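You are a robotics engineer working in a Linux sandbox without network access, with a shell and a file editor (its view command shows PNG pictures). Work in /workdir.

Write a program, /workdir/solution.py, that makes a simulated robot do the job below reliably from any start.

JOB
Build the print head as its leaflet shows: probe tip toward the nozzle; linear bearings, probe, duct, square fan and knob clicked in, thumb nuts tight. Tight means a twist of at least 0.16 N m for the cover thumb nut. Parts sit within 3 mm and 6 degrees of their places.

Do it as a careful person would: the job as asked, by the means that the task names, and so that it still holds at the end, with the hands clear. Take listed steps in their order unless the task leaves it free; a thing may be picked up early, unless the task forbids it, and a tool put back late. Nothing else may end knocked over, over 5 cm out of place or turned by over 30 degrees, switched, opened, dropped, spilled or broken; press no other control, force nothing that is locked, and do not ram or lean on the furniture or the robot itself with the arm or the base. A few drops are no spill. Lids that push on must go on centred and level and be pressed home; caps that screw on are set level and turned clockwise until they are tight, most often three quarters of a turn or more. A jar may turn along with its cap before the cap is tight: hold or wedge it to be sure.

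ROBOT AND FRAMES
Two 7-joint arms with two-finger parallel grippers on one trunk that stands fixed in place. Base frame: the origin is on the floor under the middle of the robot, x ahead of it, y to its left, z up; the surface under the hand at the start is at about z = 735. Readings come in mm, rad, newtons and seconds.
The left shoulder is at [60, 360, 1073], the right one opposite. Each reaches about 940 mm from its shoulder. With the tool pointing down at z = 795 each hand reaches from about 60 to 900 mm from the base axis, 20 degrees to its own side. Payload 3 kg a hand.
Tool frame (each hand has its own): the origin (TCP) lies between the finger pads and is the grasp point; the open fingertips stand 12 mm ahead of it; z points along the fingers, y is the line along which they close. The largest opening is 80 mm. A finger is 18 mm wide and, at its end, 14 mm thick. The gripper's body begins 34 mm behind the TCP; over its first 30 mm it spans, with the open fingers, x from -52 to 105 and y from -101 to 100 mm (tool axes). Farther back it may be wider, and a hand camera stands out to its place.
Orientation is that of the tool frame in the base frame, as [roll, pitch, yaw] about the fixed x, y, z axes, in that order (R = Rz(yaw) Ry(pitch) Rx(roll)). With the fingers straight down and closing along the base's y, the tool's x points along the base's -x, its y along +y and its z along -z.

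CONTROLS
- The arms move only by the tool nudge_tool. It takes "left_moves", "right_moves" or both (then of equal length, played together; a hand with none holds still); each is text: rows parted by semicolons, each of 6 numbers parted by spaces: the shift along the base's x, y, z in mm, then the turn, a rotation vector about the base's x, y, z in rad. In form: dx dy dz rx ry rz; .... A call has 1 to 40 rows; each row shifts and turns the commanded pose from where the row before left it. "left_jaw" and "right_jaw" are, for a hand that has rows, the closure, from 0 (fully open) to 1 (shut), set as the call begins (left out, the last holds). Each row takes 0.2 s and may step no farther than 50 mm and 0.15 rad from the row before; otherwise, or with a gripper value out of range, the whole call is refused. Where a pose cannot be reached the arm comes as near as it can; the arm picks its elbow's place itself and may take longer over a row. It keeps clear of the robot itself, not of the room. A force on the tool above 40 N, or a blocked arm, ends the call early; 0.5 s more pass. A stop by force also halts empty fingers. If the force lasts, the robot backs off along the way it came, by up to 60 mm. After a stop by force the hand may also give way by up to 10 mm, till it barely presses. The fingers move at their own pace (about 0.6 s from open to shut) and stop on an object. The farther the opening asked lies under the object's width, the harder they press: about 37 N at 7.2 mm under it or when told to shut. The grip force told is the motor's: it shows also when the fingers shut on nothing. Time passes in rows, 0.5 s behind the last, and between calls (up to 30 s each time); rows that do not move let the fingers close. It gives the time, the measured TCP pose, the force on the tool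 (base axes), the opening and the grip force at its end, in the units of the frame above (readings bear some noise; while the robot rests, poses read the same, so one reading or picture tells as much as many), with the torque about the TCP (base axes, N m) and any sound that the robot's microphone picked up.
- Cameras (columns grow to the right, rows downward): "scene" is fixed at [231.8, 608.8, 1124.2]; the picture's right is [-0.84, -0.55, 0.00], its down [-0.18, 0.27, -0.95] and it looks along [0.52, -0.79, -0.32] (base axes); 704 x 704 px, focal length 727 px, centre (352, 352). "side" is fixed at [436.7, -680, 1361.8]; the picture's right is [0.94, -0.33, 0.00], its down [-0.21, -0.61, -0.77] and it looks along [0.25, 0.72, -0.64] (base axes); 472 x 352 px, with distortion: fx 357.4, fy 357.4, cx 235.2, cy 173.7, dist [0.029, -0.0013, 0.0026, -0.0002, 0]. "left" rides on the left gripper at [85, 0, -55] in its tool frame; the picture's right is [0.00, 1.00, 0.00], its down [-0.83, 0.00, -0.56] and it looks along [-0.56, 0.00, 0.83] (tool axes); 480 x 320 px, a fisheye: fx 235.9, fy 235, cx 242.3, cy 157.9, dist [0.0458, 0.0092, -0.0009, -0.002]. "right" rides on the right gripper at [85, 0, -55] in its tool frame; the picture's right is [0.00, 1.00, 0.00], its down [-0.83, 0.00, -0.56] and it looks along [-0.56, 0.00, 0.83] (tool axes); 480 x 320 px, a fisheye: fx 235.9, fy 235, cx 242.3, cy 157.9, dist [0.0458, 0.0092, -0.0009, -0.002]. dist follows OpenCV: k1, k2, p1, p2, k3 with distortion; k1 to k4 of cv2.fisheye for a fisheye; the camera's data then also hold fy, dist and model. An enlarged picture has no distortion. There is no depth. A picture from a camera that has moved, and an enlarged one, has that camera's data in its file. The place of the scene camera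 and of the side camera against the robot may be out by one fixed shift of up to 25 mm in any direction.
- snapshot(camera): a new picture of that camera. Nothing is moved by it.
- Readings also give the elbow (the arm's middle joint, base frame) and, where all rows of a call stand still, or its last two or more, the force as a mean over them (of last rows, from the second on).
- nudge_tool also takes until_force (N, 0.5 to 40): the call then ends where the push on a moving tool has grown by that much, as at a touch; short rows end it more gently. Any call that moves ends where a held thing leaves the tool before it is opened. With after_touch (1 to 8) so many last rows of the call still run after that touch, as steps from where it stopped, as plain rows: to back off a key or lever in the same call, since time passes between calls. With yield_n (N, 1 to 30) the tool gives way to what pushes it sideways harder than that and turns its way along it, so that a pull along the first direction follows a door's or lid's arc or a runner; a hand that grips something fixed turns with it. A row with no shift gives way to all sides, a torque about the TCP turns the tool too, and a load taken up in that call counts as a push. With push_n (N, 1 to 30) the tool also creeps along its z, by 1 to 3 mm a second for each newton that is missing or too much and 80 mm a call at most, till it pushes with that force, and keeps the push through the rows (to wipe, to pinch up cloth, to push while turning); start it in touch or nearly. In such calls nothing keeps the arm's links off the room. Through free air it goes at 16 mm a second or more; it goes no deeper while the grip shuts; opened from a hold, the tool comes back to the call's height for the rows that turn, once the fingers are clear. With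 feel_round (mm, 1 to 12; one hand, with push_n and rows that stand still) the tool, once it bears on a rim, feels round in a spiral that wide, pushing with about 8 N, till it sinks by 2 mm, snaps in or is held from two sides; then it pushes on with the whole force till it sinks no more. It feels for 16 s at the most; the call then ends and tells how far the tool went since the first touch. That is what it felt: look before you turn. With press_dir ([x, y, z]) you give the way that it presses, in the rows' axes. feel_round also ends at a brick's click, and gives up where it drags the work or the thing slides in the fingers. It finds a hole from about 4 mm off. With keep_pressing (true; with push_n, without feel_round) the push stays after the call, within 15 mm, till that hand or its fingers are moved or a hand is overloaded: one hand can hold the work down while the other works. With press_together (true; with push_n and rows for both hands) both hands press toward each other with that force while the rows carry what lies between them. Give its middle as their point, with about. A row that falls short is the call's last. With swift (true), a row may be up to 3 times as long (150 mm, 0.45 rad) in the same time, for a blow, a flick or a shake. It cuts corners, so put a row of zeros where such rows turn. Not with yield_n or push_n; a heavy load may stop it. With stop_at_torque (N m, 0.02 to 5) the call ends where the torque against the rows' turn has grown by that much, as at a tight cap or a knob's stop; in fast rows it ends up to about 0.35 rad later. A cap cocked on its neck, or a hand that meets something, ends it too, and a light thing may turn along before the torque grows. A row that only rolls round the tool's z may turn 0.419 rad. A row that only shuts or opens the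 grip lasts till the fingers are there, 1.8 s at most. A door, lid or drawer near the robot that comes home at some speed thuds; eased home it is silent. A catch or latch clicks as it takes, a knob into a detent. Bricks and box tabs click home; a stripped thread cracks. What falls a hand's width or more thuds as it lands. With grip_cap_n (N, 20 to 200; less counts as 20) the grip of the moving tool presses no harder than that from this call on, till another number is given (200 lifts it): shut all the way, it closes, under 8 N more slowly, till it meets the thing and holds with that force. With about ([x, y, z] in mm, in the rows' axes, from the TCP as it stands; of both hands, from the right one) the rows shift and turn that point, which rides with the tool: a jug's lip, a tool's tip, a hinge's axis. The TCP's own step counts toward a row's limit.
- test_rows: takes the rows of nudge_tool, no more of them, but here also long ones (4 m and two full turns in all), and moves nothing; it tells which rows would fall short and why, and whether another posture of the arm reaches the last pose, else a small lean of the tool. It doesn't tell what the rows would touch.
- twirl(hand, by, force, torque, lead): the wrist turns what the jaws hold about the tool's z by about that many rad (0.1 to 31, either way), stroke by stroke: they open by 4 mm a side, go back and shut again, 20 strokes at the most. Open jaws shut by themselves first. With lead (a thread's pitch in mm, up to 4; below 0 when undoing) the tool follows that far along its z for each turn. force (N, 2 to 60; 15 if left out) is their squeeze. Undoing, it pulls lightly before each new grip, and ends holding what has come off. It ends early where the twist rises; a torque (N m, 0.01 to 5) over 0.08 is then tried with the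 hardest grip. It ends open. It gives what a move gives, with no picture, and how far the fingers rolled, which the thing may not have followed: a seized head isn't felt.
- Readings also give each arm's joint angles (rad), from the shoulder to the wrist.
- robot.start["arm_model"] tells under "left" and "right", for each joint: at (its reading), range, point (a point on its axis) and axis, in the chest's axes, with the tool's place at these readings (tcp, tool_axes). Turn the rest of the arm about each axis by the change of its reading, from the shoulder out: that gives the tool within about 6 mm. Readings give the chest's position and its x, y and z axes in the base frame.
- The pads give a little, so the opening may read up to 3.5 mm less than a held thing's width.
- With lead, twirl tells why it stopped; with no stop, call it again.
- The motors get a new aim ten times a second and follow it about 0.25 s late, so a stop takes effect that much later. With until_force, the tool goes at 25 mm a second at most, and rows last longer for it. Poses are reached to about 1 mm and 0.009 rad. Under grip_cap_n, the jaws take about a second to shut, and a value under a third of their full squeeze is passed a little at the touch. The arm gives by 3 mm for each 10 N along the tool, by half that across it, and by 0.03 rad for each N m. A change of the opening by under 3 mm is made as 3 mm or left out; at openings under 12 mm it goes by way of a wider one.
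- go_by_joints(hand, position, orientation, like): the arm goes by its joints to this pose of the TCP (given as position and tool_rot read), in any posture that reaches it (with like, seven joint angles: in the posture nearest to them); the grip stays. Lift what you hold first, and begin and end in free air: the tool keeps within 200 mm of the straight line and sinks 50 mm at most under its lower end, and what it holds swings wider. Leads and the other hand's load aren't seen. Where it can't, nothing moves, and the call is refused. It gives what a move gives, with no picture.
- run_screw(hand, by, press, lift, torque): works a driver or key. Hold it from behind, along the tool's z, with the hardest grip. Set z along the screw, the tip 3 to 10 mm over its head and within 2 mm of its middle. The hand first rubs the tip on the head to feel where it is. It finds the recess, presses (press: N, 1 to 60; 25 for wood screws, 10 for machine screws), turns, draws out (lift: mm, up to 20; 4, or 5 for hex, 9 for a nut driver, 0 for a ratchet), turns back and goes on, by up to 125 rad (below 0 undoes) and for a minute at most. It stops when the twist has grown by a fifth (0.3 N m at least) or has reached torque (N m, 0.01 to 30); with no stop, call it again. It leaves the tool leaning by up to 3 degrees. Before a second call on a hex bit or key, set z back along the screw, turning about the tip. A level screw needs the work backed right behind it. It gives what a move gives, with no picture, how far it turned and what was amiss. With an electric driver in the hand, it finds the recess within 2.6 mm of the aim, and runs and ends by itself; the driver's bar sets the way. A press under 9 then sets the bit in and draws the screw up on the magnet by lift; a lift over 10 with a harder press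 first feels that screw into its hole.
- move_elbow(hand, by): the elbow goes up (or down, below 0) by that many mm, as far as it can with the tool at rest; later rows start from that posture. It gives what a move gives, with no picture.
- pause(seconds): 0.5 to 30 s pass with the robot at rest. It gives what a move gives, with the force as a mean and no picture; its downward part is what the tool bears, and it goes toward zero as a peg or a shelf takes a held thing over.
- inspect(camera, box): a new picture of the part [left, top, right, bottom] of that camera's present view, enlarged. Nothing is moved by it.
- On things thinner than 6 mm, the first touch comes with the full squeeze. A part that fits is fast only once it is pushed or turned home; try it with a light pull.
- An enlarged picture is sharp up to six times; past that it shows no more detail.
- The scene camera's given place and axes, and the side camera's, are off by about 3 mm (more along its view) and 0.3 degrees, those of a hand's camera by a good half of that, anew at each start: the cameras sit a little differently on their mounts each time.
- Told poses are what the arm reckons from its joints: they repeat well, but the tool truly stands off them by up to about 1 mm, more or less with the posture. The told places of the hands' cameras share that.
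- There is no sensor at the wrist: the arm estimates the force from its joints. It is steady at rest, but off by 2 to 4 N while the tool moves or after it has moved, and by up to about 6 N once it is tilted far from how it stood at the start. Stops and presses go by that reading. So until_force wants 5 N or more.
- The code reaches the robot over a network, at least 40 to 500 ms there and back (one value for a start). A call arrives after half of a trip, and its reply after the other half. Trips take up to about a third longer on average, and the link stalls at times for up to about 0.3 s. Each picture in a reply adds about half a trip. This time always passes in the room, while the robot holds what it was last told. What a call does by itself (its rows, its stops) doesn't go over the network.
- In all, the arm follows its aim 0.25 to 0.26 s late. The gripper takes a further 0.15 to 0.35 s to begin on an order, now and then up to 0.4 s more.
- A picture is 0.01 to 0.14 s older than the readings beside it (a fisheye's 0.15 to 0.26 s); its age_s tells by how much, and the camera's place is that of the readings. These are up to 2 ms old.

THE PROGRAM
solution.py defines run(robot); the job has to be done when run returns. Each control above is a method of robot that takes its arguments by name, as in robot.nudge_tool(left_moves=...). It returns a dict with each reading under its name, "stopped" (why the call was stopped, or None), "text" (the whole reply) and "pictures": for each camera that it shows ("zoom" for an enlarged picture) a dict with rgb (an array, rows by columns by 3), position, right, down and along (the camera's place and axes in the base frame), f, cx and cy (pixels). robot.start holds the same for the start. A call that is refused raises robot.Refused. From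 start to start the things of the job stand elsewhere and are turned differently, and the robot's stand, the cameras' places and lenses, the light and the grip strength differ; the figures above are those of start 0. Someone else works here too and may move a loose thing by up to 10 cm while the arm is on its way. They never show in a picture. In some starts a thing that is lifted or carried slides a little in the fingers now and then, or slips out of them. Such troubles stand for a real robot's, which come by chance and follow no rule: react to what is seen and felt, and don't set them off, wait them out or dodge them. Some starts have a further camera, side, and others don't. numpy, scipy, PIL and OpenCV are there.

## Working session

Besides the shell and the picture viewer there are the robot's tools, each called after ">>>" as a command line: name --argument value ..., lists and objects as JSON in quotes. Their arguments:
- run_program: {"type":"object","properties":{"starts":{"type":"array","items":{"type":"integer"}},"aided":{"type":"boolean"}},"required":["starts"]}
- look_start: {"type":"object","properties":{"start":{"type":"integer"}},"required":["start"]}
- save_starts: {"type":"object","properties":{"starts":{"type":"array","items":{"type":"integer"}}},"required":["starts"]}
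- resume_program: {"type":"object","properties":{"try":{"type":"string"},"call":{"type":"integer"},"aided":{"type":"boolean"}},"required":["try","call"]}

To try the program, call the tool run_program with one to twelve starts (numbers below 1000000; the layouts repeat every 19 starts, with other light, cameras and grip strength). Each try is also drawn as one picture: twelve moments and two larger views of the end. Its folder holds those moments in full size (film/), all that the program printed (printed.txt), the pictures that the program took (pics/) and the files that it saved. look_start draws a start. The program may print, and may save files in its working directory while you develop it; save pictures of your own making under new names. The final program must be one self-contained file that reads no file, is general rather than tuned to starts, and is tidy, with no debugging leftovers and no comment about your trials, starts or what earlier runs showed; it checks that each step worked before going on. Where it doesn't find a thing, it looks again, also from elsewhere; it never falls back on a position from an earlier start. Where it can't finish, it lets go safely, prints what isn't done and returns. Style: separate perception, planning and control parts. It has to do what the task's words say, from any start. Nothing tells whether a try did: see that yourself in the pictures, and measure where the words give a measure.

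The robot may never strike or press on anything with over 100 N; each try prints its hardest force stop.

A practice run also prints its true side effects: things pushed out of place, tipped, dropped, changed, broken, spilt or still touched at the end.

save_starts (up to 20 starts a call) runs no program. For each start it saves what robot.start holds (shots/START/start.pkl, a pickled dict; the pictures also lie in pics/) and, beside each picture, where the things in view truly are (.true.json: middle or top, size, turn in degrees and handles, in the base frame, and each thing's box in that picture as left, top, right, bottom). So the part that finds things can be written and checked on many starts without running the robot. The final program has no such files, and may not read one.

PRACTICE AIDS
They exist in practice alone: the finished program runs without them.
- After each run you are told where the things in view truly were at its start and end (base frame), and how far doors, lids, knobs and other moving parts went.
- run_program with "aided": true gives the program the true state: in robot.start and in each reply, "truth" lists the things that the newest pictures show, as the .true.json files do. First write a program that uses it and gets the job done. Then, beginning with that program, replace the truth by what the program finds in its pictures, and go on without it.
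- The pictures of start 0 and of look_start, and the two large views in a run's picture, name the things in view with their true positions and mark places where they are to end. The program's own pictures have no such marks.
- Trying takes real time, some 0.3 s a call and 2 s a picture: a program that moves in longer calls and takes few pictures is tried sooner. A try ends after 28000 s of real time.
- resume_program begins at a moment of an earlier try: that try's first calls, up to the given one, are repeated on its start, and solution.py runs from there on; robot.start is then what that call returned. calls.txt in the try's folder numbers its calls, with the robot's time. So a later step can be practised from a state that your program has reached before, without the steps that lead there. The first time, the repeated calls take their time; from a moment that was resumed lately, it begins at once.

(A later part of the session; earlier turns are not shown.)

```bash
cd /workdir; cat dev/sheet.py; ls runs/040_start127/pics | wc -l; ls runs/040_start127/pics | tail -5; sed -n '395,480p' runs/040_start127/calls.txt | cut -c1-190
```

```text
import sys
from PIL import Image, ImageDraw
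run=sys.argv[1]; ns=sys.argv[2:]; S=300; C=min(4,len(ns)) if len(ns)%3 else 3
if len(ns)>9: C=6 if len(ns)%6==0 else 5; S=250
out=Image.new('RGB',(C*S,S*((len(ns)+C-1)//C)))
for k,n in enumerate(ns):
    im=Image.open(f'/workdir/runs/{run}/pics/{int(n):03d}_zoom.png').convert('RGB').resize((S,S),Image.LANCZOS)
    ImageDraw.Draw(im).text((4,4),n,fill=(255,255,0)); out.paste(im,(k%C*S,k//C*S))
out.save('/workdir/pics/sheet.png')
570
802_zoom.png
806_zoom.json
806_zoom.png
810_zoom.json
810_zoom.png
395 653.7 s nudge_tool
396 653.8 s inspect
397 660.0 s nudge_tool
398 660.1 s inspect
399 661.5 s nudge_tool
400 664.5 s nudge_tool
401 664.5 s inspect
402 667.8 s nudge_tool
403 668.8 s nudge_tool
404 669.7 s nudge_tool
405 671.7 s nudge_tool
406 671.7 s inspect
407 672.0 s inspect
408 673.2 s nudge_tool
409 673.2 s inspect
410 673.6 s inspect
411 675.2 s nudge_tool
412 676.6 s nudge_tool
413 677.9 s nudge_tool
414 680.6 s nudge_tool
415 681.9 s nudge_tool
416 682.9 s nudge_tool
417 683.6 s nudge_tool
418 684.6 s nudge_tool
419 685.4 s nudge_tool
420 687.9 s nudge_tool
421 689.1 s nudge_tool
422 690.3 s nudge_tool
423 691.7 s nudge_tool
424 695.9 s nudge_tool
425 695.9 s inspect
426 700.4 s nudge_tool
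427 700.4 s inspect
428 704.2 s nudge_tool
429 704.3 s inspect
430 706.9 s nudge_tool
431 706.9 s inspect
432 709.7 s nudge_tool
433 709.8 s inspect
434 713.6 s nudge_tool
435 713.6 s inspect
436 716.2 s nudge_tool
437 716.3 s inspect
438 741.5 s nudge_tool
439 741.5 s inspect
440 743.3 s nudge_tool
441 743.4 s inspect
442 744.6 s nudge_tool
443 744.6 s inspect
444 768.1 s nudge_tool
445 768.2 s inspect
446 770.9 s nudge_tool
447 770.9 s inspect
448 772.5 s nudge_tool
449 772.6 s inspect
450 796.6 s nudge_tool
451 796.7 s inspect
452 799.3 s nudge_tool
453 799.4 s inspect
454 801.0 s nudge_tool
455 801.0 s inspect
456 824.7 s nudge_tool
457 824.7 s inspect
458 827.5 s nudge_tool
459 827.6 s inspect
460 829.2 s nudge_tool
461 829.2 s inspect
462 851.9 s nudge_tool
463 852.6 s nudge_tool
464 854.0 s nudge_tool
465 854.1 s inspect
466 858.6 s nudge_tool
467 858.7 s inspect
468 862.5 s nudge_tool
469 862.5 s inspect
470 865.1 s nudge_tool
471 865.2 s inspect
472 868.0 s nudge_tool
473 868.1 s inspect
474 872.0 s nudge_tool
475 872.0 s inspect
476 874.6 s nudge_tool
477 874.7 s inspect
478 899.6 s nudge_tool
479 899.6 s inspect
480 901.2 s nudge_tool
```

```bash
cd /workdir && cat src/50_arm.py src/55_hands.py
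```

```text
# =====================================================================================
# Control
# =====================================================================================


class Trouble(Exception):
    """A step did not go as it should."""


class CarriageLost(Trouble):
    """The carriage is not where it was."""


class FellShort(Trouble):
    """An arm does not get to a pose."""

    def __init__(self, side, goal):
        super().__init__(f'the {side} hand fell short')
        self.side, self.goal = side, goal


def as_rows(start, poses):
    steps = [np.r_[(B - A)[:3, 3], turn_between(A, B)] for A, B in zip([start] + poses, poses)]
    return '; '.join(' '.join(f'{value:.5f}' for value in step) for step in steps)


class Arm:
    """One arm with its gripper and camera.

    `tool` is the measured pose and `aim` the commanded one, round which the measured pose scatters.
    """

    def __init__(self, robot, side):
        self.robot, self.side = robot, side
        start = robot.start
        self.reach = Reach(pose(start['chest position'], np.array(start['chest axes']).T), start['arm_model'][side])
        self.sounds = []
        self.read(start)
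        self.lens = View(start['pictures'][side])
        self.mount = inverse(self.tool) @ self.lens.told
        self.mount_error = np.eye(4)
        self.usual_table = None
        outward = np.sign(self.reach.shoulder[1])
        self.rest = tool_pose(self.reach.shoulder + (290, 210 * outward, -30), 0.3 * outward)

    def read(self, reply):
        turn = Rotation.from_euler('xyz', reply[f'{self.side}_tool_rot']).as_matrix()
        self.aim = self.tool = pose(reply[f'{self.side}_position'], turn)
        self.twist = reply[f'{self.side}_moment'][2]
        self.opening = reply[f'{self.side}_grip_width']
        self.squeeze = reply[f'{self.side}_gripper_force']
        self.joints = reply[f'{self.side}_joint angles']
        self.stopped = reply.get('stopped')
        if reply.get('heard'):
            self.sounds.append(reply['heard'])

    @property
    def is_holding(self):
        return self.opening > 2 and self.squeeze > 8

    @property
    def is_wound_up(self):
        return self.joints[1] < 0 and abs(self.joints[2]) > 1.1

    def is_at(self, goal):
        return gap_between(self.tool, goal) < 2.5 and angle_between(self.tool, goal) < 0.03

    def nudge(self, poses, opening=None, **options):
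        """Sends the tool through the poses. Tells whether it was stopped on the way."""
        if opening is not None:
            options[f'{self.side}_jaw'] = float(np.clip(1 - opening / FULL_OPENING, 0, 1))
        options[f'{self.side}_moves'] = as_rows(self.aim, poses)
        self.read(self.robot.nudge_tool(**options))
        if not self.stopped:
            self.aim = poses[-1]
        return bool(self.stopped)

    def go(self, *goals, step=45.0, opening=None):
        """Moves through free air by way of the goals."""
        legs = [(A, B) for A, B in zip([self.aim, *goals], goals) if not np.allclose(A, B)]
        poses = [T for A, B in legs for T in self.reach.path(A, B, step)] or [goals[-1]]
        for first in range(0, len(poses), 40):
            leg = poses[first:first + 40]
            self.nudge(leg, opening)
            for lagging in (True, False, True):
                if not self.stopped and not self.is_at(leg[-1]) and gap_between(self.tool, leg[-1]) < 20:
                    self.aim = self.aim if lagging else self.tool
                    self.nudge(self.reach.path(self.aim, leg[-1], step))
            if self.stopped or not self.is_at(leg[-1]):
                self.aim = self.tool
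                raise Trouble(f'the {self.side} hand {self.stopped}') if self.stopped else FellShort(self.side, goals[-1])
            self.trim(0.1)

    def trim(self, share):
        """Makes the next moves make up for a share of the present miss."""
        self.aim = blend(self.aim, self.tool, share)

    def settle(self, goal, within=0.3, tries=3):
        """Comes down on the goal, and again till the tool is centred on it."""
        for _ in range(tries):
            self.go(shifted(goal, 7 * UP), goal, step=4.0)
            miss = (self.tool - goal)[:3, 3]
            self.trim(0.6)
            if np.hypot(miss[0], miss[1]) < within and angle_between(self.tool, goal) < 0.007:
                break

    def lower(self, goal, force, step=1.5):
        """Goes down to the goal unless the push grows by `force` first. Tells whether it touched."""
        over = shifted(goal, max(0.0, self.aim[2, 3] - goal[2, 3] - 0.5) * UP)
        step = max(step, gap_between(over, goal) / 36)
        touched = self.nudge([over] + self.reach.path(over, goal, step), until_force=force)
        level = shifted(goal, (self.tool - goal)[2, 3] * UP)
        if touched and self.is_at(level):
            self.aim = level
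        elif not touched and not self.is_at(goal):
            self.nudge([level])
        return touched

    def rise(self, by, step=15.0):
        self.go(shifted(self.aim, max(by, 0.0) * UP), step=step)

    def open(self, opening):
        self.nudge([self.aim], opening)

    def release(self, opening):
        """Lets go, and opens farther while the fingers have hold of something wider."""
        self.nudge([shifted(self.aim, UP)], opening)
        while self.is_holding and self.opening > opening and opening < FULL_OPENING:
            opening += 5
            self.open(opening)

    def roll(self, point, heading, opening=None):
        """Brings the upright tool to a point and turns it to a heading."""
        headings = np.linspace(self.heading, heading, int(abs(heading - self.heading) / 0.35) + 2)[1:]
        if self.nudge([tool_pose(point, h) for h in headings], opening) and gap_between(self.tool, pose(point)) > 10:
            raise Trouble(f'the {self.side} hand {self.stopped}')

    @property
    def heading(self):
        return self.reach.split(self.aim)[0]

    def unwind(self):
        """Brings the elbow back up if it has swung aside. With the upper arm leaning the wrong way, that would wind the shoulder up."""
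        if abs(self.joints[2]) > 0.5 and self.joints[1] * self.reach.upper_arm_lean(self.tool) > 0.03:
            self.read(self.robot.move_elbow(hand=self.side, by=300))

    def go_home(self):
        """Goes by the joints to the posture that the arm had at the start."""
        place, turn, joints = (list(self.robot.start[f'{self.side}_{name}']) for name in ('position', 'tool_rot', 'joint angles'))
        try:
            self.read(self.robot.go_by_joints(hand=self.side, position=place, orientation=turn, like=joints))
        except self.robot.Refused:
            self.read(self.robot.go_by_joints(hand=self.side, position=place, orientation=turn))

    def view(self, picture, blockers=()):
        blockers = [(hand_shape(round(self.opening)), self.tool), *blockers]
        return View(picture, self.mount_error, blockers, self.tool @ self.mount, self.usual_table)

    def snapshot(self):
        return self.view(self.robot.snapshot(camera=self.side)['pictures'][self.side])

    def look(self, point, radius, blockers=()):
        """An enlarged picture of what lies within `radius` of a point."""
        local = apply(inverse(self.tool @ self.mount), point)
        size = self.lens.size
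        half = min(max(radius * self.lens.focal[0] / np.linalg.norm(local), size[0] / 12), size[1] / 2)
        middle = np.clip(self.lens.to_pixels(local), half, size - half)
        box = [int(round(v)) for v in (*(middle - half), *(middle + half))]
        return self.view(self.robot.inspect(camera=self.side, box=box)['pictures']['zoom'], blockers)


TILE_SPACING = np.array([170.0, 200.0, 0.0])
CALIBRATION_VIEWS = ((0.1, 0.0), (0.65, 1.0), (0.7, -0.5), (0.5, -2.0))     # slant and swing
THREE_SIDES = ((0.6, 0.9), (0.6, -1.2), (-0.15, 0.0))


class Scout:
    """Moves the arms over the table, one at a time, and keeps what is known of it up to date."""

    def __init__(self, robot):
        self.robot = robot
        self.arms = {side: Arm(robot, side) for side in ('left', 'right')}
        self.arm = self.arms['left']
        self.bench = Bench()
        self.planner = Planner({side: arm.reach for side, arm in self.arms.items()}, self.bench)
        self.surveys = 0
        self.hunted = []    # the places round which a lost part has been sought in vain

    def use(self, side):
        """Makes one arm the working one, with the other out of its way."""
        for arm in self.arms.values():
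            if arm.side != side:
                self.park(arm)
        self.arm = self.arms[side]
        if self.arm.is_wound_up:
            self.park(self.arm)

    def use_nearest(self, point):
        self.use(min(self.arms.values(), key=lambda arm: np.linalg.norm(arm.reach.shoulder - point) - 60 * (arm is self.arm)).side)

    def park(self, arm, opening=FULL_OPENING):
        if gap_between(arm.tool, arm.rest) > 20:
            self.arm = arm
            try:
                arm.rise(TABLE_Z + 130 - arm.aim[2, 3], 45)
                self.travel(arm.rest, opening)
            except FellShort:
                with suppress(FellShort):
                    arm.rise((arm.rest - arm.aim)[2, 3], 45)
                arm.go_home()
                self.travel(arm.rest, opening)

    def travel(self, goal, opening=None, load=None, but=None):
        """Moves over the things on the table to a goal, slowly where that leads near to something tall."""
        arm = self.arm
        arm.unwind()
        goals = self.planner.way(arm.side, arm.aim, goal, opening or arm.opening, load, but)
        tall = self.bench.clutter[self.bench.clutter[:, 2] > TABLE_Z + 25]
        cramped = any(hand_clearance(T, FULL_OPENING, tall, 30.0) < 30 for T in goals)
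        arm.go(*goals, step=15.0 if cramped else 45.0, opening=opening)

    def look_from_above(self, point, radius, distance=380, slant=0.3, swing=0.0, blockers=()):
        arm = self.arm
        for farther in (0, 40, 80, 120):
            goal = arm.reach.vantage(arm.mount, point, distance + farther, slant, swing * arm.reach.roll_sense)
            if hand_clearance(goal, arm.opening, self.bench.clutter) > 15:
                break
        with suppress(FellShort):
            self.travel(goal)
        return arm.look(point, radius, blockers)

    def carriage_places(self):
        """Where to look for the carriage: where it last was, where teal showed at the start, then all over."""
        if self.bench.carriage is not None:
            yield self.bench.carriage[:3, 3]
        views = [View(picture) for picture in self.robot.start['pictures'].values()]
        seen = sorted((spot for view in views for spot in spots(view, CARRIAGE)), key=lambda spot: np.hypot(*spot[:2]))
        yield from [spot for spot in seen if spot[0] > 250 and np.hypot(*spot[:2]) < 900][:3]
        yield from (np.array([x, y, TABLE_Z]) for x in (420, 660) for y in (0, 260, -260))

    def find_carriage(self):
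        head = self.bench.head()
        for place in self.carriage_places():
            for radius in (210, 140):
                found = sight_carriage(self.look_from_above(place, radius), head, place)
                place = found.pose[:3, 3]
                if found.score > 0.5:
                    self.bench.carriage = found.pose
                    return
                if found.score == 0:
                    break
        raise Trouble('the carriage was not found')

    def calibrate(self, side):
        """Finds how an arm's camera truly sits."""
        self.use(side)
        self.find_carriage()
        arm, middle = self.arm, self.bench.carriage[:3, 3] + 15 * UP
        views = [self.look_from_above(middle, 105, 270, slant, swing) for slant, swing in CALIBRATION_VIEWS]
        pads = arm.look(arm.tool[:3, 3], 58)
        pads.blockers = []
        error, carriage, merit = calibrate(views, self.bench.carriage, pads, arm.tool, arm.opening)
        if merit < 0.6:
            raise Trouble('the views of the carriage do not agree')
        arm.mount_error, arm.usual_table, self.bench.carriage = error, views[0].table_colour, carriage

    def tiles(self, rows, columns):
        """Places that cover the table round the carriage, each next to the one before."""
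        middle = self.bench.carriage[:3, 3] - (40, 0, 0)
        return [middle + TILE_SPACING * (row, column, 0) for k, column in enumerate(np.arange(columns) - (columns - 1) / 2)
                for row in (np.arange(rows) - (rows - 1) / 2) * (-1) ** k]

    def survey(self, kinds=KINDS):
        """Looks over the table round the carriage, from other places each time."""
        first = not len(self.bench.ground)
        self.surveys += 1
        wide = []
        for place in self.tiles(3, 4) if self.surveys % 2 else self.tiles(4, 5):
            self.use_nearest(place)
            view = self.look_from_above(place, 135, slant=0.4 if first else 0.25)
            self.bench.note([found for kind in kinds for found in sightings(view, kind)])
            if first:
                wide.append(self.arm.snapshot())
        if first:
            self.bench.note_clutter(clutter_in(wide, self.bench.carriage[:3, 3]))

    def seek(self, kind, place, radius=140):
        """Looks for a part round the place where it last was."""
        place = np.array([*place[:2], TABLE_Z])
        self.bench.note(sightings(self.look_from_above(place, radius, slant=0.2, blockers=self.bench.built()), kind))

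    def hunt(self, lost, may_be_there):
        """Looks from three sides for a part near where it was lost, and at that very place if it may still be there."""
        kind, place = lost.kind, np.array([*lost.middle[:2], TABLE_Z + 15])
        self.use_nearest(place)
        self.find_carriage()

        def views_of(point, radius):
            return [self.look_from_above(point, radius, 330, slant, swing, self.bench.built()) for slant, swing in THREE_SIDES]

        found, clear_match = [], 0.79 if kind.cue in GREYS else 0.68
        for spot in [lost.middle] * int(may_be_there) + strange_spots(views_of(place, 130), kind, self.bench.things(), place):
            part = sight_fallen(views_of(spot, 2 * kind.shape.radius + 5), kind, spot)
            unlikely_place = self.hunted or len(round_about(self.bench.clutter, part.middle, 20))
            if part.score > clear_match - (0 if unlikely_place else 0.24) and self.bench.has_room_for(part):
                found.append(part)
                if part.score > clear_match:
                    break
        self.hunted = [] if found else self.hunted + [place]
        return max(found, key=lambda part: part.score, default=None)

    def place_to_hunt(self):
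        """Of the places that have not been searched for a lost part, the nearest to where it was lost."""
        start = self.hunted[0] if self.hunted else self.bench.carriage[:3, 3]
        return min(self.tiles(3, 5), key=lambda place: (sum(np.linalg.norm(place - tried) < 50 for tried in self.hunted),
                                                        np.linalg.norm(place - start)))

    def sight_again(self, part):
        self.use_nearest(part.middle)
        return sight(self.look_from_above(part.middle, part.kind.shape.radius + 40, slant=0.1), part.kind, part.cue_spot)

    def confirm(self, part):
        """Takes a closer look at a part that is not yet sure."""
        again = self.sight_again(part)
        again.views += np.linalg.norm(again.middle - part.middle) < 4
        self.bench.loose.remove(part)
        if again.is_sure:
            self.bench.note([again])
        else:
            around = sightings(self.arm.look(part.middle, 140, self.bench.built()), part.kind)
            self.bench.note([found for found in around if found.trust > 0.8 and not part.covers(found.middle)])

    def locate(self, kind):
        """A sure sighting of a part of this kind that lies properly on the table, if there is one."""
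        for search_again in (False, True, True):
            if search_again:
                self.survey({seat.kind for seat in self.bench.open_seats()})
            for _ in range(6):
                parts = [part for part in self.bench.candidates(kind) if part.trust > (0.6 if search_again else 0.8)]
                if not parts:
                    break
                if parts[0].is_sure:
                    return parts[0]
                self.confirm(parts[0])
        return None
```

```bash
cd /workdir && ls runs/040_start127/pics | grep png | tr '\n' ' ' | cut -c1200-4000 | sed 's/_zoom.png//g'
```

```text
.png 309 311 312 320 322 325 331 332 334 335 344 346 349 355 356 358 359 367 369 372 375 380 381 383 384 391 394 396 399 404 405 407 408 417 420 423 428 429 431 432 442 444 447 452 453 455 456 472 474 476 478 480 483 485 487 489 491 494 496 498 500 502 504 507 509 511 515 517 519 521 523 526 528 530 532 534 537 539 541 543 545 547 552 554 556 558 560 562 566 568 570 573 577 579 581 583 585 587 589 592 594 596 598 600 602 604 606 608 611 613 615 619 621 623 625 627 629 631 634 636 638 640 642 644 646 648 650 655 657 659 661 663 665 667 669 671 673 676 678 680 682 684 686 688 690 692 697 699 701 703 705 708 712 714 716 718 720 723 725 727 729 731 733 735 737 742 744 746 748 750 752 754 756 758 760 768 770 772 774 776 778 780 784 786 788 790 792 794 796 798 802 806 810 
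```

```bash
cd /workdir && cat src/42_plan.py src/40_reach.py
```

```text
@lru_cache(maxsize=None)
def outer_points(shape):
    """Points all over a shape's top and sides, for collision checks."""
    points = np.r_[shape.corners, shape.edge_points, shape.face_points[shape.face_normals[:, 2] > -0.5]]
    points = points[np.argsort(-points[:, 2], kind='stable')]
    return points[np.unique(np.round(points / (2, 2, 5)), axis=0, return_index=True)[1]]


def hand_clearance(tool, opening, points, enough=20.0):
    """How far the hand stays from the points, and its camera from the table, up to `enough`."""
    local = apply(inverse(tool), points)
    gaps = [enough, apply(tool, HAND_CAMERA.corners)[:, 2].min() - TABLE_Z]
    for shape in (hand_shape(round(opening)), HAND_CAMERA):
        near = local[np.all((local > shape.low - enough) & (local < shape.high + enough), axis=1)]
        if len(near):
            gaps.append(shape.clearance(near).min())
    return min(gaps)


@dataclass(frozen=True)
class Hold:
    """A grip, with the side that the camera is on and the hand's lean."""
    grip: Grip
    flipped: bool
    lean: float

    @cached_property
    def tool(self):
        """The tool's pose in the part's frame."""
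        dip = max(12 * np.cos(self.lean) + 6 * abs(np.sin(self.lean)), 9 * np.cos(self.lean) + 9 * abs(np.sin(self.lean)))
        heading = self.grip.closing - np.pi / 2 + np.pi * self.flipped
        return tool_pose((self.grip.x, self.grip.y, self.grip.tips + dip), heading, self.lean)


FULL_OPENING = 80.0
LEANS = (0.0, 0.15, -0.15, 0.3, -0.3, 0.45, -0.45)
TAKE_PLAYS = (14.0, 6.0)    # how much wider than a part the fingers open to take it
PUT_PLAY = 4.0              # and to let it go


def holds_of(kind):
    flips = (False,) if kind.turns != 1 and all(grip.x == grip.y == 0 for grip in kind.grips) else (False, True)
    return [Hold(grip, flipped, lean) for grip in kind.grips for flipped in flips for lean in LEANS]


@dataclass
class Stance:
    """One way to have a hold at one place."""
    twin: np.ndarray    # which of the part's like poses it is for
    play: float
    cost: float


@dataclass
class Carry:
    """How one arm takes a part from one place to another."""
    side: str
    hold: Hold
    take: Stance
    put: Stance
    cost: float


@dataclass
class Rescue:
    """How one arm takes a part that lies awkwardly, and how it holds it to lay it down as upright as it can."""
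    side: str
    take: np.ndarray
    opening: float
    held: np.ndarray
    put: np.ndarray
    cost: float


def lowest_of_hand(tool):
    return min(apply(tool, hand_shape(40).corners)[:, 2].min(), apply(tool, HAND_CAMERA.corners)[:, 2].min() - 1)


def drawn_back(tool):
    return shifted(tool @ pose((0, 0, -45)), 10 * UP)


def pinches(kind):
    """The middle, closing direction and width of each of a part's grips. A long plate may also be taken by its faces."""
    faces = [((24, 0, 3.4), UP, 7)] if kind.shape.high[0] > FULL_OPENING / 2 else []
    return [((grip.x, grip.y, grip.tips + 4), level_pose(yaw=grip.closing)[:3, 0], grip.width) for grip in kind.grips] + faces


@lru_cache(maxsize=None)
def topplings(kind):
    """Directions all round a part, and the tilt at which it comes to rest when it is let go with each of them upward."""
    k = np.arange(2000)
    z = 1 - (k + 0.5) / 1000
    ups = np.c_[np.sqrt(1 - z ** 2) * np.cos(2.39996 * k), np.sqrt(1 - z ** 2) * np.sin(2.39996 * k), z]
    hulls = [ConvexHull(points) for points, _ in kind.shape.solids]
    weight_at = np.average([hull.points.mean(0) for hull in hulls], axis=0, weights=[hull.volume for hull in hulls])
    heights = ((weight_at - kind.shape.corners) @ ups.T).max(0)
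    near = cKDTree(ups).query(ups, 9)[1]
    rests = near[k, heights[near].argmin(1)]
    for _ in range(7):
        rests = rests[rests]
    return ups, np.array([kind.tilt(up) for up in ups[rests]])


def righting(kind, held):
    """The tool pose that lays a held part down most nearly upright, round the origin, and its cost.

    An overturned part takes two goes, of which the first has to get it onto its side.
    """
    ups, tilts = topplings(kind)
    options = []
    for lean, aside in [(lean, 0.0) for lean in np.arange(-0.6, 1.31, 0.05)] + [(0.0, -0.35), (0.0, 0.35)]:
        tool = tool_pose((0, 0, 0), 0.0, lean) @ pose(turn=(aside, 0, 0))
        corners, up = apply(tool @ held, kind.shape.corners), (tool @ held)[2, :3]
        tool = shifted(tool, -np.append(corners.mean(0)[:2], corners[:, 2].min()))
        drop = max(0.0, 1 - lowest_of_hand(tool))
        at_rest = tilts[ups @ up > np.cos(0.2)]
        options.append((kind.tilt(up) + 2 * np.mean(at_rest ** 2) + 0.3 * abs(lean) + abs(aside) + (drop / 8) ** 2, shifted(tool, drop * UP)))
    return min(options, key=lambda option: option[0])[::-1]


def round_about(points, place, radius):
    return points[np.linalg.norm((points - place)[:, :2], axis=1) < radius]


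class Planner:
    """Chooses arms, holds, ways and free places."""

    def __init__(self, reaches, bench):
        self.reaches, self.bench = reaches, bench
        self.failed = []    # the arm and hold of each carry that went wrong in this step
        self.rescued = []   # the tool poses with which a rescue has been tried
        self.missed = []    # the arm and tool pose of each move that fell short

    def pose_cost(self, side, tool, opening, obstacles, clutter, room):
        """How awkward a tool pose is; infinite if it is impossible. `room` is the clearance wished for."""
        reach = self.reaches[side]
        margin = min(reach.margin(tool), reach.margin(shifted(tool, 60 * UP)))
        clearance = hand_clearance(tool, opening, obstacles, room) if margin > 4 and not reach.bends_back(tool) else 0
        if clearance <= 0:
            return np.inf
        crowding = 1 - max(-8, hand_clearance(tool, opening, clutter, 16)) / 16
        misses = sum(1 + (angle_between(tool, T) < 0.5) for arm, T in self.missed if arm == side and gap_between(tool, T) < 160)
        return 2 * (1 - clearance / room) ** 2 + np.exp(-margin / 15) + 2.5 * crowding ** 2 + misses

    def stances(self, kind, T, obstacles, plays, room, among=None):
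        """For each arm and hold, the best way to hold a part that is at T."""
        near = [round_about(points, T[:3, 3], 200) for points in (obstacles, self.bench.clutter)]
        best = {}
        for side, hold in itertools.product(self.reaches, holds_of(kind)) if among is None else among:
            for extra, play in enumerate(plays):
                costs = [self.pose_cost(side, T @ twin @ hold.tool, hold.grip.width + play, *near, room) for twin in kind.twins]
                if min(costs) < np.inf:
                    best[side, hold] = Stance(kind.twins[np.argmin(costs)], play, min(costs) + extra)
                    break
        return best

    def best_carry(self, takes, puts):
        carries = [Carry(side, hold, takes[side, hold], put, hold.grip.cost + 3 * abs(hold.lean) + takes[side, hold].cost
                         + put.cost + 0.3 * self.failed.count((side, hold)) ** 2)
                   for (side, hold), put in puts.items() if (side, hold) in takes]
        return min(carries, key=lambda carry: carry.cost, default=None)

    def takes(self, part, T=None, among=None):
        return self.stances(part.kind, part.pose if T is None else T, self.bench.obstacles(but=part), TAKE_PLAYS, 12.0, among)

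    def puts(self, part, seat):
        target = shifted(self.bench.carriage @ seat.pose, seat.slide * UP)
        return self.stances(part.kind, target, self.bench.obstacles(but=part), (PUT_PLAY,), 2.0)

    def carry_to_seat(self, part, seat):
        puts = self.puts(part, seat)
        return self.best_carry(self.takes(part, among=puts), puts)

    def hold_in_seat(self, side, seat):
        """The best hold that one arm has on a part in its seat."""
        puts = {key: put for key, put in self.puts(Sighting(seat.kind, seat.pose), seat).items() if key[0] == side}
        return self.best_carry(puts, puts).hold if puts else None

    def carry_to_table(self, part, target):
        takes = self.takes(part)
        return self.best_carry(takes, self.takes(part, target, takes))

    def free_places(self, part, wish, keep_off=np.zeros((0, 3)), count=3):
        """A few places on the table with room for a part. wish(place) is what else speaks against a place."""
        low, high = self.bench.ground.min(0), self.bench.ground.max(0)
        places = np.stack(np.meshgrid(np.arange(low[0], high[0], 15), np.arange(low[1], high[1], 15)), -1).reshape(-1, 2)
        places = places[Delaunay(self.bench.ground).find_simplex(places) >= 0]
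        things = np.r_[self.bench.obstacles(but=part), self.bench.clutter, keep_off]
        room = cKDTree(things[:, :2]).query(places)[0] - part.kind.shape.radius
        places, room = lay(places[room > 8], TABLE_Z), room[room > 8]
        chosen = []
        for k in np.argsort([wish(place) - min(gap, 45) / 15 for place, gap in zip(places, room)]):
            if len(chosen) < count and all(np.linalg.norm(places[k] - other) > 60 for other in chosen):
                chosen.append(places[k])
        return chosen

    def stretch(self, place):
        """How much the arms have to stretch for a place on the table, from 0 up."""
        margins = [reach.margin(tool_pose(place + 30 * UP, reach.bearing(place))) for reach in self.reaches.values()]
        return sum(max(0.0, 1 - margin / 65) ** 2 for margin in margins)

    def relay(self, part, takes, seat=None, keep_off=np.zeros((0, 3))):
        """The cost, pose and carry for laying a part on a free place, from which it can go on to its seat."""
        puts = seat and self.puts(part, seat)
        options = []
        for place in self.free_places(part, lambda place: 2 * self.stretch(place) + np.linalg.norm(place - part.middle) / 400, keep_off):
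            for yaw in part.kind.yaws(np.pi / 4):
                target = level_pose(*place, yaw) @ level_pose(*-part.kind.shape.middle[:2])
                stances = self.takes(part, target)
                legs = [self.best_carry(takes, stances)] + ([self.best_carry(stances, puts)] if seat else [])
                if all(legs):
                    options.append((sum(leg.cost for leg in legs), target, legs[0]))
        return min(options, key=lambda option: option[0], default=(np.inf, None, None))

    def rescues(self, part, middle, axis, width, heading, obstacles, clutter):
        """The ways to take a part by one pinch, with fingers that close level at a heading and so squeeze it into line."""
        closing = tool_pose((0, 0, 0), heading)[:3, 1]
        poses = [part.pose @ twin for twin in part.kind.twins]
        axes = [T[:3, :3] @ axis for T in poses]
        fits = np.abs(np.dot(axes, closing))
        for k in np.flatnonzero(fits > max(0.7, fits.max() - 1e-6))[:2 if middle[0] else 1]:
            skew = np.cross(axes[k], closing) * np.sign(axes[k] @ closing)
            centre = apply(poses[k], middle)
            dip = width / 2 * abs(axes[k][2])
            for lean, bite in itertools.product((0.0, -0.2, 0.3, -0.45, 0.55, 0.8), (7, 3, 0)):
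                tool = tool_pose(centre - dip * UP, heading, lean) @ pose((0, 0, bite - 12))
                if lowest_of_hand(tool) < TABLE_Z - (1 if bite else 4):
                    continue
                tool = shifted(tool, max(0.0, TABLE_Z + 0.5 - lowest_of_hand(tool)) * UP)
                openings = [min(width + 18 * np.linalg.norm(skew) + play, FULL_OPENING) for play in TAKE_PLAYS]
                takes = [min((self.pose_cost(side, tool, opening, obstacles, clutter, 4.0), opening, side) for opening in openings)
                         for side in self.reaches]
                if min(takes)[0] < np.inf:
                    held = inverse(tool) @ turned_about(centre, skew) @ poses[k]
                    put, extra = righting(part.kind, held)
                    extra += 6 * skew @ skew + 0.5 * abs(lean) + (7 - bite) ** 2 / 30
                    extra += sum(gap_between(tool, T) < 8 and angle_between(tool, T) < 0.4 for T in self.rescued)
                    yield from (Rescue(side, tool, opening, held, put, cost + extra) for cost, opening, side in takes if cost < np.inf)

    def rescue(self, part):
        """The best way to take a part that lies awkwardly and to lay it on a free place."""
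        others = self.bench.obstacles(but=part)
        own = apply(part.pose, np.r_[part.kind.shape.corners, part.kind.shape.face_points])
        near = [round_about(points, part.middle, 200) for points in (np.r_[others, own], self.bench.clutter)]
        ways = [way for pinch in pinches(part.kind) for heading in np.arange(24) * np.pi / 12
                for way in self.rescues(part, *pinch, heading, *near)]
        places = self.free_places(part, lambda place: 2 * self.stretch(place) + np.linalg.norm(place - part.middle) / 400, count=5)
        options = []
        for side in self.reaches:
            for way in sorted((way for way in ways if way.side == side), key=lambda way: way.cost)[:1]:
                for (rank, place), heading in itertools.product(enumerate(places), np.arange(16) * np.pi / 8):
                    put = level_pose(*place, heading) @ way.put
                    cost = max(self.pose_cost(side, T, way.opening, others, self.bench.clutter, 12.0)
                               for T in (shifted(put, 3 * UP), drawn_back(put)))
                    options.append(replace(way, put=put, cost=way.cost + cost + 0.3 * rank))
        return min((way for way in options if way.cost < np.inf), key=lambda way: way.cost, default=None)

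    def overlook(self, side, mount, tool, target):
        """Where to look down on a target from, clear of what stands round it."""
        return max(self.reaches[side].overlooks(mount, tool, target), key=lambda T: hand_clearance(T, FULL_OPENING, self.bench.clutter))

    def handy_pose(self):
        """A pose for the carriage that both arms reach well, with few parts in the way."""
        now = self.bench.carriage
        table, clutter = Delaunay(self.bench.ground), cKDTree(np.r_[self.bench.clutter, np.zeros((1, 3))][:, :2])
        options = []
        for shift in shift_grid(160, 10):
            place = (now[:3, 3] + shift) * (1, 1, 0) + TABLE_Z * UP
            cost = 25 * self.stretch(place) + np.linalg.norm(shift) / 100
            if cost < 5 and table.find_simplex(place[:2]) >= 0 and clutter.query(place[:2])[0] > 105:
                for turn in (-0.4, -0.2, 0.0, 0.2, 0.4):
                    T = level_pose(*place, yaw_of(now) + turn)
                    options.append((cost + abs(turn) + len(self.in_the_way(T)), T))
        return min(options, key=lambda option: option[0], default=(0, None))[1]

    def in_the_way(self, carriage):
        outline = Sighting(CARRIAGE, carriage)
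        return [part for part in self.bench.parts() if outline.covers(apply(part.pose, part.kind.shape.corners), 22).any()]

    def way(self, side, start, goal, opening, load=None, but=None):
        """Goals that lead up, across and down, as low as the things on the table allow. `load` are points in the tool's frame."""
        obstacles = np.r_[self.bench.obstacles(but), self.bench.clutter]
        for height in np.r_[np.arange(min(start[2, 3], goal[2, 3]), TABLE_Z + 180, 12), TABLE_Z + 180]:
            goals = [shifted(T, max(0.0, height - T[2, 3]) * UP) for T in (start, goal)]
            if all(passes(T, obstacles, opening, load) for T in self.reaches[side].path(*goals, 20.0, 0.2)[:-1]):
                break
        return goals + [goal]

    def lowest_free(self, tool_at, heights, opening):
        """The first of the heights at which the hand, at tool_at(height), is clear of the kit's things."""
        obstacles = self.bench.obstacles()
        return next((height for height in heights if hand_clearance(tool_at(height), opening, obstacles) > -0.3), heights[-1])

    def upright_at(self, side, point, heading, obstacles):
        """The best pose for shut fingers that point down at a point, and its cost."""
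        poses = [tool_pose(point + 12 * UP, heading + turn, lean) for turn in np.arange(-3.1, 3.15, 0.1) for lean in LEANS[:3]]
        near = [round_about(points[points[:, 2] > point[2] + 1], point, 160) for points in (obstacles, self.bench.clutter)]
        costs = [self.pose_cost(side, T, 0, *near, 4.0) + 0.2 * abs(self.reaches[side].split(T)[0] - heading)
                 + 5 * (np.pi - tilt_of(T)) for T in poses]
        return poses[np.argmin(costs)], min(costs)

    def stroke(self, side, point, opening):
        """The widest range of headings through which an upright tool can turn at a point: its high and low end."""
        reach = self.reaches[side]
        headings = reach.bearing(point) + reach.roll_middle + np.arange(-2.6, 2.61, 0.1)
        clutter = round_about(self.bench.clutter, point, 150)
        for room in (8, 0, -100):
            poses = [tool_pose(point, heading) for heading in headings]
            free = [reach.margin(T) > 4 and hand_clearance(T, opening, clutter) > room for T in poses]
            runs = [[heading for heading, _ in run] for ok, run in itertools.groupby(zip(headings, free), lambda pair: pair[1]) if ok]
            widest = max(runs, key=len, default=[0.0])
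            if len(widest) > 15:
                break
        return widest[-1], widest[0]


def passes(tool, obstacles, opening, load):
    if load is not None:
        points = apply(tool, load)
        if np.all((obstacles > points.min(0) - 12) & (obstacles < points.max(0) + 12), axis=1).any():
            return False
    return hand_clearance(tool, opening, obstacles[obstacles[:, 2] > tool[2, 3] - 60], 14.0) >= 14


# =====================================================================================
# Planning
# =====================================================================================

DOWN = np.diag([-1.0, 1.0, -1.0])
WRIST_BACK, WRIST_ASIDE = 207.0, 88.0   # from the TCP to the wrist's centre
WRIST_NEAR, WRIST_FAR = 225.0, 708.0    # how far that centre may be from the shoulder
UPPER_ARM, FOREARM = 326.6, 392.8
ELBOW_AHEAD = 0.255                     # by this angle the elbow stands off the upper arm's axis
ACROSS = 1.15                           # how far an arm may point to the other arm's side
ROLL_SPARE = 0.12                       # what is left unused at each end of the last joint's range


def tool_pose(point, heading=0.0, lean=0.0):
    """The tool pointing down. At heading 0 the camera is on the robot's side; a lean above 0 raises the camera."""
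    return pose(point, (0, 0, heading)) @ pose(turn=DOWN) @ pose(turn=(0, lean, 0))


class Reach:
    """What one arm can reach, reckoned with the elbow up."""

    def __init__(self, chest, model):
        self.shoulder = apply(chest, model['point'][0])
        self.roll_sense = -np.sign(np.dot(model['axis'][-1], model['tool_axes'][2]))
        self.roll_middle = self.roll_sense * np.mean(model['range'][-1])
        self.roll_half = np.ptp(model['range'][-1]) / 2 - ROLL_SPARE

    def bearing(self, point):
        return np.arctan2(*(point - self.shoulder)[1::-1])

    def split(self, T):
        """A tool pose's heading, counted the way that the wrist can turn, and its lean as a rotation vector."""
        axis = -T[:3, 2]
        lean = unit(np.cross(UP, axis)) * np.arccos(np.clip(axis[2], -1, 1))
        heading = yaw_of(pose(turn=-lean) @ T @ pose(turn=DOWN))
        middle = self.bearing(T[:3, 3]) + self.roll_middle
        return middle + wrap(heading - middle), lean

    def margin(self, T):
        """How far a tool pose is within reach, in mm; the roll counts 100 mm a radian."""
        out = T[:3, :3].T @ (T[:3, 3] - WRIST_BACK * T[:3, 2] - self.shoulder)
        distance = np.hypot(np.hypot(out[0], out[1]) - WRIST_ASIDE, out[2])
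        roll = wrap(np.arctan2(-out[1], -out[0]) - self.roll_middle)
        across = -np.sign(self.shoulder[1]) * self.bearing(T[:3, 3])
        return min(distance - WRIST_NEAR, WRIST_FAR - distance, 100 * (self.roll_half - abs(roll)), 400 * (ACROSS - across))

    def bends_back(self, T):
        """Whether the tool points so far outward that the wrist would have to bend over backward."""
        return T[2, 2] > -np.cos(0.5) and T[:2, 2] @ unit((T[:3, 3] - self.shoulder)[:2]) > 0.15

    def upper_arm_lean(self, T):
        """How far the upper arm leans forward at a tool pose."""
        out = T[:3, 3] - WRIST_BACK * T[:3, 2] - self.shoulder
        out -= WRIST_ASIDE * unit(out - (out @ T[:3, 2]) * T[:3, 2])
        distance = np.linalg.norm(out)
        bend = np.arccos(np.clip((UPPER_ARM ** 2 + distance ** 2 - FOREARM ** 2) / (2 * UPPER_ARM * distance), -1, 1))
        return np.arccos(out[2] / distance) - bend - ELBOW_AHEAD

    def path(self, A, B, step=45.0, turn=0.14):
        """Poses from A to B, the last being B."""
        (heading_a, lean_a), (heading_b, lean_b) = self.split(A), self.split(B)
        swing = 1.05 * np.hypot(heading_b - heading_a, np.linalg.norm(lean_b - lean_a)) + 0.3 * np.linalg.norm(lean_b - lean_a)
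        count = int(max(1, np.ceil(gap_between(A, B) / step), np.ceil(swing / turn)))
        return [pose(A[:3, 3] + s * (B - A)[:3, 3], lean_a + s * (lean_b - lean_a))
                @ tool_pose((0, 0, 0), heading_a + s * (heading_b - heading_a)) for s in np.arange(1, count + 1) / count]

    def vantage(self, mount, target, distance, slant=0.3, swing=0.0):
        """A tool pose from which the camera looks at the target.

        As far as the reach allows, it looks `slant` off straight down, from `swing` off the shoulder's side.
        """
        squint = np.arctan2(-mount[0, 2], mount[2, 2])
        options = []
        for more_slant, more_swing, aside in itertools.product(np.arange(-0.6, 0.61, 0.1), np.arange(-1.5, 1.51, 0.3), (0.0, 0.25)):
            T = tool_pose((0, 0, 0), self.bearing(target) + swing + more_swing, squint - aside - slant - more_slant)
            camera = T @ mount @ pose(turn=(aside, 0, 0))
            T = shifted(T, target - apply(camera, (0, 0, distance)))
            lacking = max(0.0, 20 - self.margin(T)) + max(0.0, TABLE_Z + 100 - T[2, 3])
            options.append((lacking + abs(more_slant) + 0.3 * abs(more_swing) + 0.5 * aside, T))
        best = min(options, key=lambda option: option[0])[1]
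        inward = unit((self.shoulder - best[:3, 3]) * (1, 1, 0))
        return max((shifted(best, pull * inward) for pull in range(0, 300, 20)), key=lambda T: min(self.margin(T), 15))

    def overlooks(self, mount, tool, target):
        """Tool poses in reach, turned like `tool`, from which the camera has the target steeply below it; the best first."""
        options = []
        for distance, slant in itertools.product((180, 200, 240, 280), np.arange(0.25, 0.7, 0.05)):
            slant += max(0.0, -tool[2, 0])
            camera = target + distance * (np.cos(slant) * UP + np.sin(slant) * unit(tool[:3, 0] * (1, 1, 0)))
            T = shifted(tool, camera - (tool @ mount)[:3, 3])
            options.append(shifted(T, max(0.0, target[2] + 75 - T[2, 3], TABLE_Z + 95 - T[2, 3]) * UP))
        return [T for T in options if self.margin(T) > 6] + [shifted(tool, 90 * UP)]
```

```bash
cd /workdir && python3 dev/sheet.py 040_start127 442 444 447 452 453 455 456 472 474 476 478 480
```

```text
(no output)
```

View /workdir/pics/sheet.png

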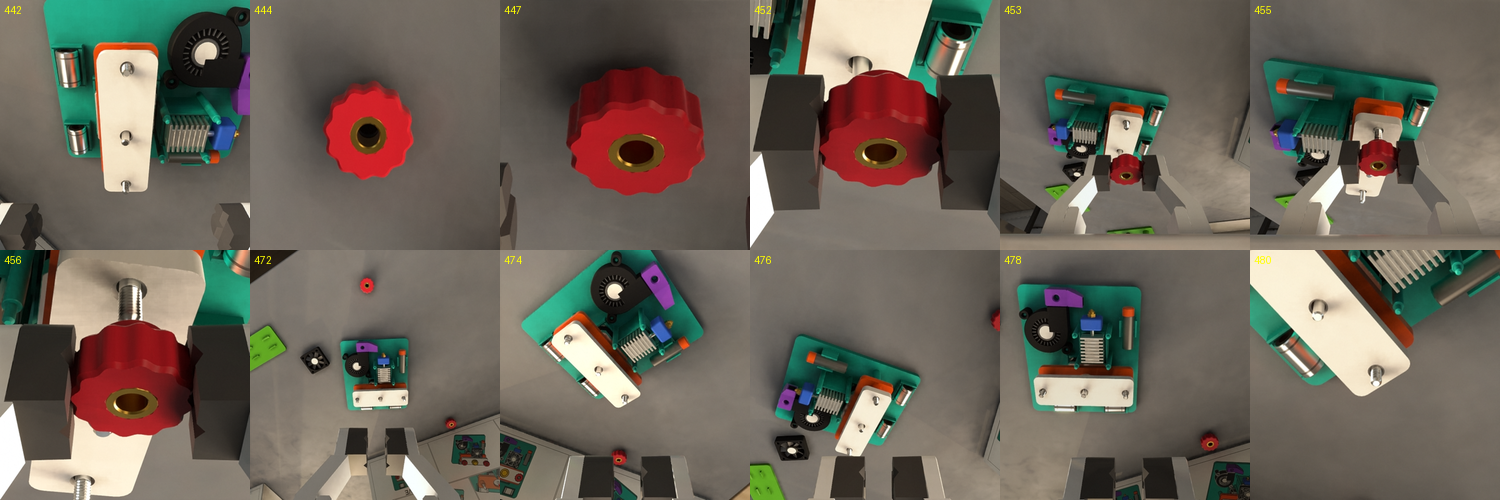

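```bash
cd /workdir && cat dev/offline.py; grep -n "NUT\b" src/20_kit.py; sed -n '/^class Seat/,$p' src/20_kit.py; cat runs/040_start127/pics/456_zoom.json
```

```text
"""Views from the pics folder of a clean run."""
import json,glob,re,numpy as np, lib
from PIL import Image
def pic(run,n,cam='zoom'):
    p=f'/workdir/runs/{run}/pics/{int(n):03d}_{cam}'
    d=json.load(open(p+'.json')); d['rgb']=np.array(Image.open(p+'.png').convert('RGB')); return d
def zooms(run):
    return sorted(int(re.search(r'(\d+)_zoom',p).group(1)) for p in glob.glob(f'/workdir/runs/{run}/pics/*_zoom.png'))
import pickle
_s=pickle.load(open('/workdir/shots/0/start.pkl','rb'))
class _R: start=_s
MOUNT=lib.Arm(_R,'right').mount
def calib(run,side):
    z=zooms(run); ns=z[1:6] if side=='left' else z[7:12]
    views=[lib.View(pic(run,n)) for n in ns]
    for v in views[:4]: v.blockers=[(lib.hand_shape(80),v.told@lib.inverse(MOUNT))]
    e,c,m=lib.calibrate(views[:4],lib.sight_carriage(views[0],lib.CARRIAGE,views[0].on_level(views[0].size/2,735)).pose,views[4],views[4].told@lib.inverse(MOUNT),80)
    return e,views[0].table_colour,c,m
def view(run,n,cal):
    return lib.View(pic(run,n),cal[0],usual_table=cal[1])
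233:NUT = Kind('thumb nut', nut_shape(), 'red', 0, [Grip(0, 0, ALONG_Y, 22, 2.5)])
236:KINDS = (PROBE, BEARING, DUCT, BLOWER, HOT_END, MOTOR, BODY, IDLER, GEAR, COVER, NUT, KNOB, FAN)
250:         Seat(NUT, (-50, 22, 54.5), 9.5, 'screws'),
251:         Seat(NUT, (34, 22, 54.5), 9.5, 'screws'),
class Seat:
    """Where a part belongs, in the carriage's frame."""
    kind: Kind
    place: tuple
    entry: float        # how far over its seat the part is clear of what it goes on or in
    fixing: str = 'rests'
    slide: float = 0.0  # the last stretch, which it has to go without being held
    centres: bool = True    # whether it leads the part to its middle

    @property
    def pose(self):
        return pose(self.place)


TABLE_Z = 735.0
ALONG_X, ALONG_Y = 0.0, np.pi / 2
LOW = 1.8       # the least height at which the fingertips keep off the table
HAND_CAMERA = Shape([(block(40, 32, -88, -48, 91), 'black')], spacing=20)

CARRIAGE = Kind('carriage', carriage_shape(), 'teal', 1, [Grip(-16, -20, ALONG_X, 28.4, 23), Grip(-16, -20, ALONG_Y, 32.4, 23)])
PROBE = Kind('probe', probe_shape(), 'orange', 1,
             [Grip(0, -19.3, ALONG_X, 12, LOW), Grip(0, 0, ALONG_Y, 44, LOW, 1), Grip(0, 0, ALONG_X, 12, LOW), Grip(0, 19.3, ALONG_X, 12, LOW, 1)])
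BEARING = Kind('bearing', bearing_shape(), 'metal', 2, [Grip(0, 0, ALONG_X, 24, 7.5), Grip(0, 0, ALONG_Y, 15, LOW, 1)])
DUCT = Kind('duct', duct_shape(), 'purple', 1, [Grip(-8, 1.5, ALONG_X, 38, 4), Grip(0, 0, ALONG_Y, 16, 5, 0.5)])
BLOWER = Kind('blower', blower_shape(), 'black', 1, [Grip(-15, -1.2, ALONG_Y, 51.6, 8.5), Grip(0, 0, ALONG_X, 46, 3, 1)])
HOT_END = Kind('hot end', hot_end_shape(), 'blue', 1, [Grip(0, 0, ALONG_X, 22, 6.5), Grip(0, -13, ALONG_Y, 52, 3, 6)], True)
MOTOR = Kind('motor', motor_shape(), 'metal', 4, [Grip(0, 0, ALONG_Y, 5, 39), Grip(0, 0, ALONG_X, 42, 14, 1)])
BODY = Kind('extruder body', body_shape(), 'orange', 1, [Grip(24, 0, ALONG_Y, 38, LOW), Grip(-30, 0, ALONG_Y, 38, LOW, 6)])
IDLER = Kind('idler wheel', ring_shape(8, 10, 0.5, 'metal', (6.15, 4.7, 3.25)), 'metal', 0, [Grip(0, 0, ALONG_Y, 16, LOW)], True)
GEAR = Kind('drive gear', ring_shape(7, 14, 0.3, 'yellow', (3.3,)), 'yellow', 0, [Grip(0, 0, ALONG_Y, 14, 6)])
COVER = Kind('cover', cover_shape(), 'white', 2, [Grip(-8, 0, ALONG_Y, 32, LOW), Grip(30, 0, ALONG_Y, 32, LOW, 6)], True)
NUT = Kind('thumb nut', nut_shape(), 'red', 0, [Grip(0, 0, ALONG_Y, 22, 2.5)])
KNOB = Kind('knob', knob_shape(), 'yellow', 0, [Grip(0, 0, ALONG_Y, 24, LOW)])
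FAN = Kind('square fan', fan_shape(), 'black', 4, [Grip(0, 0, ALONG_X, 41, LOW)])
KINDS = (PROBE, BEARING, DUCT, BLOWER, HOT_END, MOTOR, BODY, IDLER, GEAR, COVER, NUT, KNOB, FAN)

# The leaflet's steps, in its order.
SEATS = (Seat(PROBE, (-51, -36, 13.9), 8, 'clicks', slide=2, centres=False),
         Seat(BEARING, (-38, 63, 5.9), 6, 'clicks'),
         Seat(BEARING, (22, 63, 5.9), 6, 'clicks'),
         Seat(DUCT, (21, -66, 5.9), 8.3, 'clicks'),
         Seat(BLOWER, (34, -30, 5.9), 11.5, slide=7.5),
         Seat(HOT_END, (-16, -20, 29.9), 3.1),
         Seat(MOTOR, (-8, 22, 5.9), 9),
         Seat(BODY, (-8, 22, 29.9), 34),
         Seat(IDLER, (-25, 22, 36.4), 10.5),
         Seat(GEAR, (-8, 22, 31.8), 31),
         Seat(COVER, (-8, 22, 47.5), 16.5),
         Seat(NUT, (-50, 22, 54.5), 9.5, 'screws'),
         Seat(NUT, (34, 22, 54.5), 9.5, 'screws'),
         Seat(KNOB, (-8, 22, 56), 7, 'clicks'),
         Seat(FAN, (-16, -20, 46.5), 5, 'clicks'))


{"position": [777.8, 124.8, 869.7], "right": [0.9613, -0.2756, -0.0012], "down": [-0.2257, -0.7893, 0.5709], "along": [-0.1583, -0.5486, -0.821], "f": 1014.7, "cx": 246.2, "cy": -139.4, "age_s": 0.2}
```

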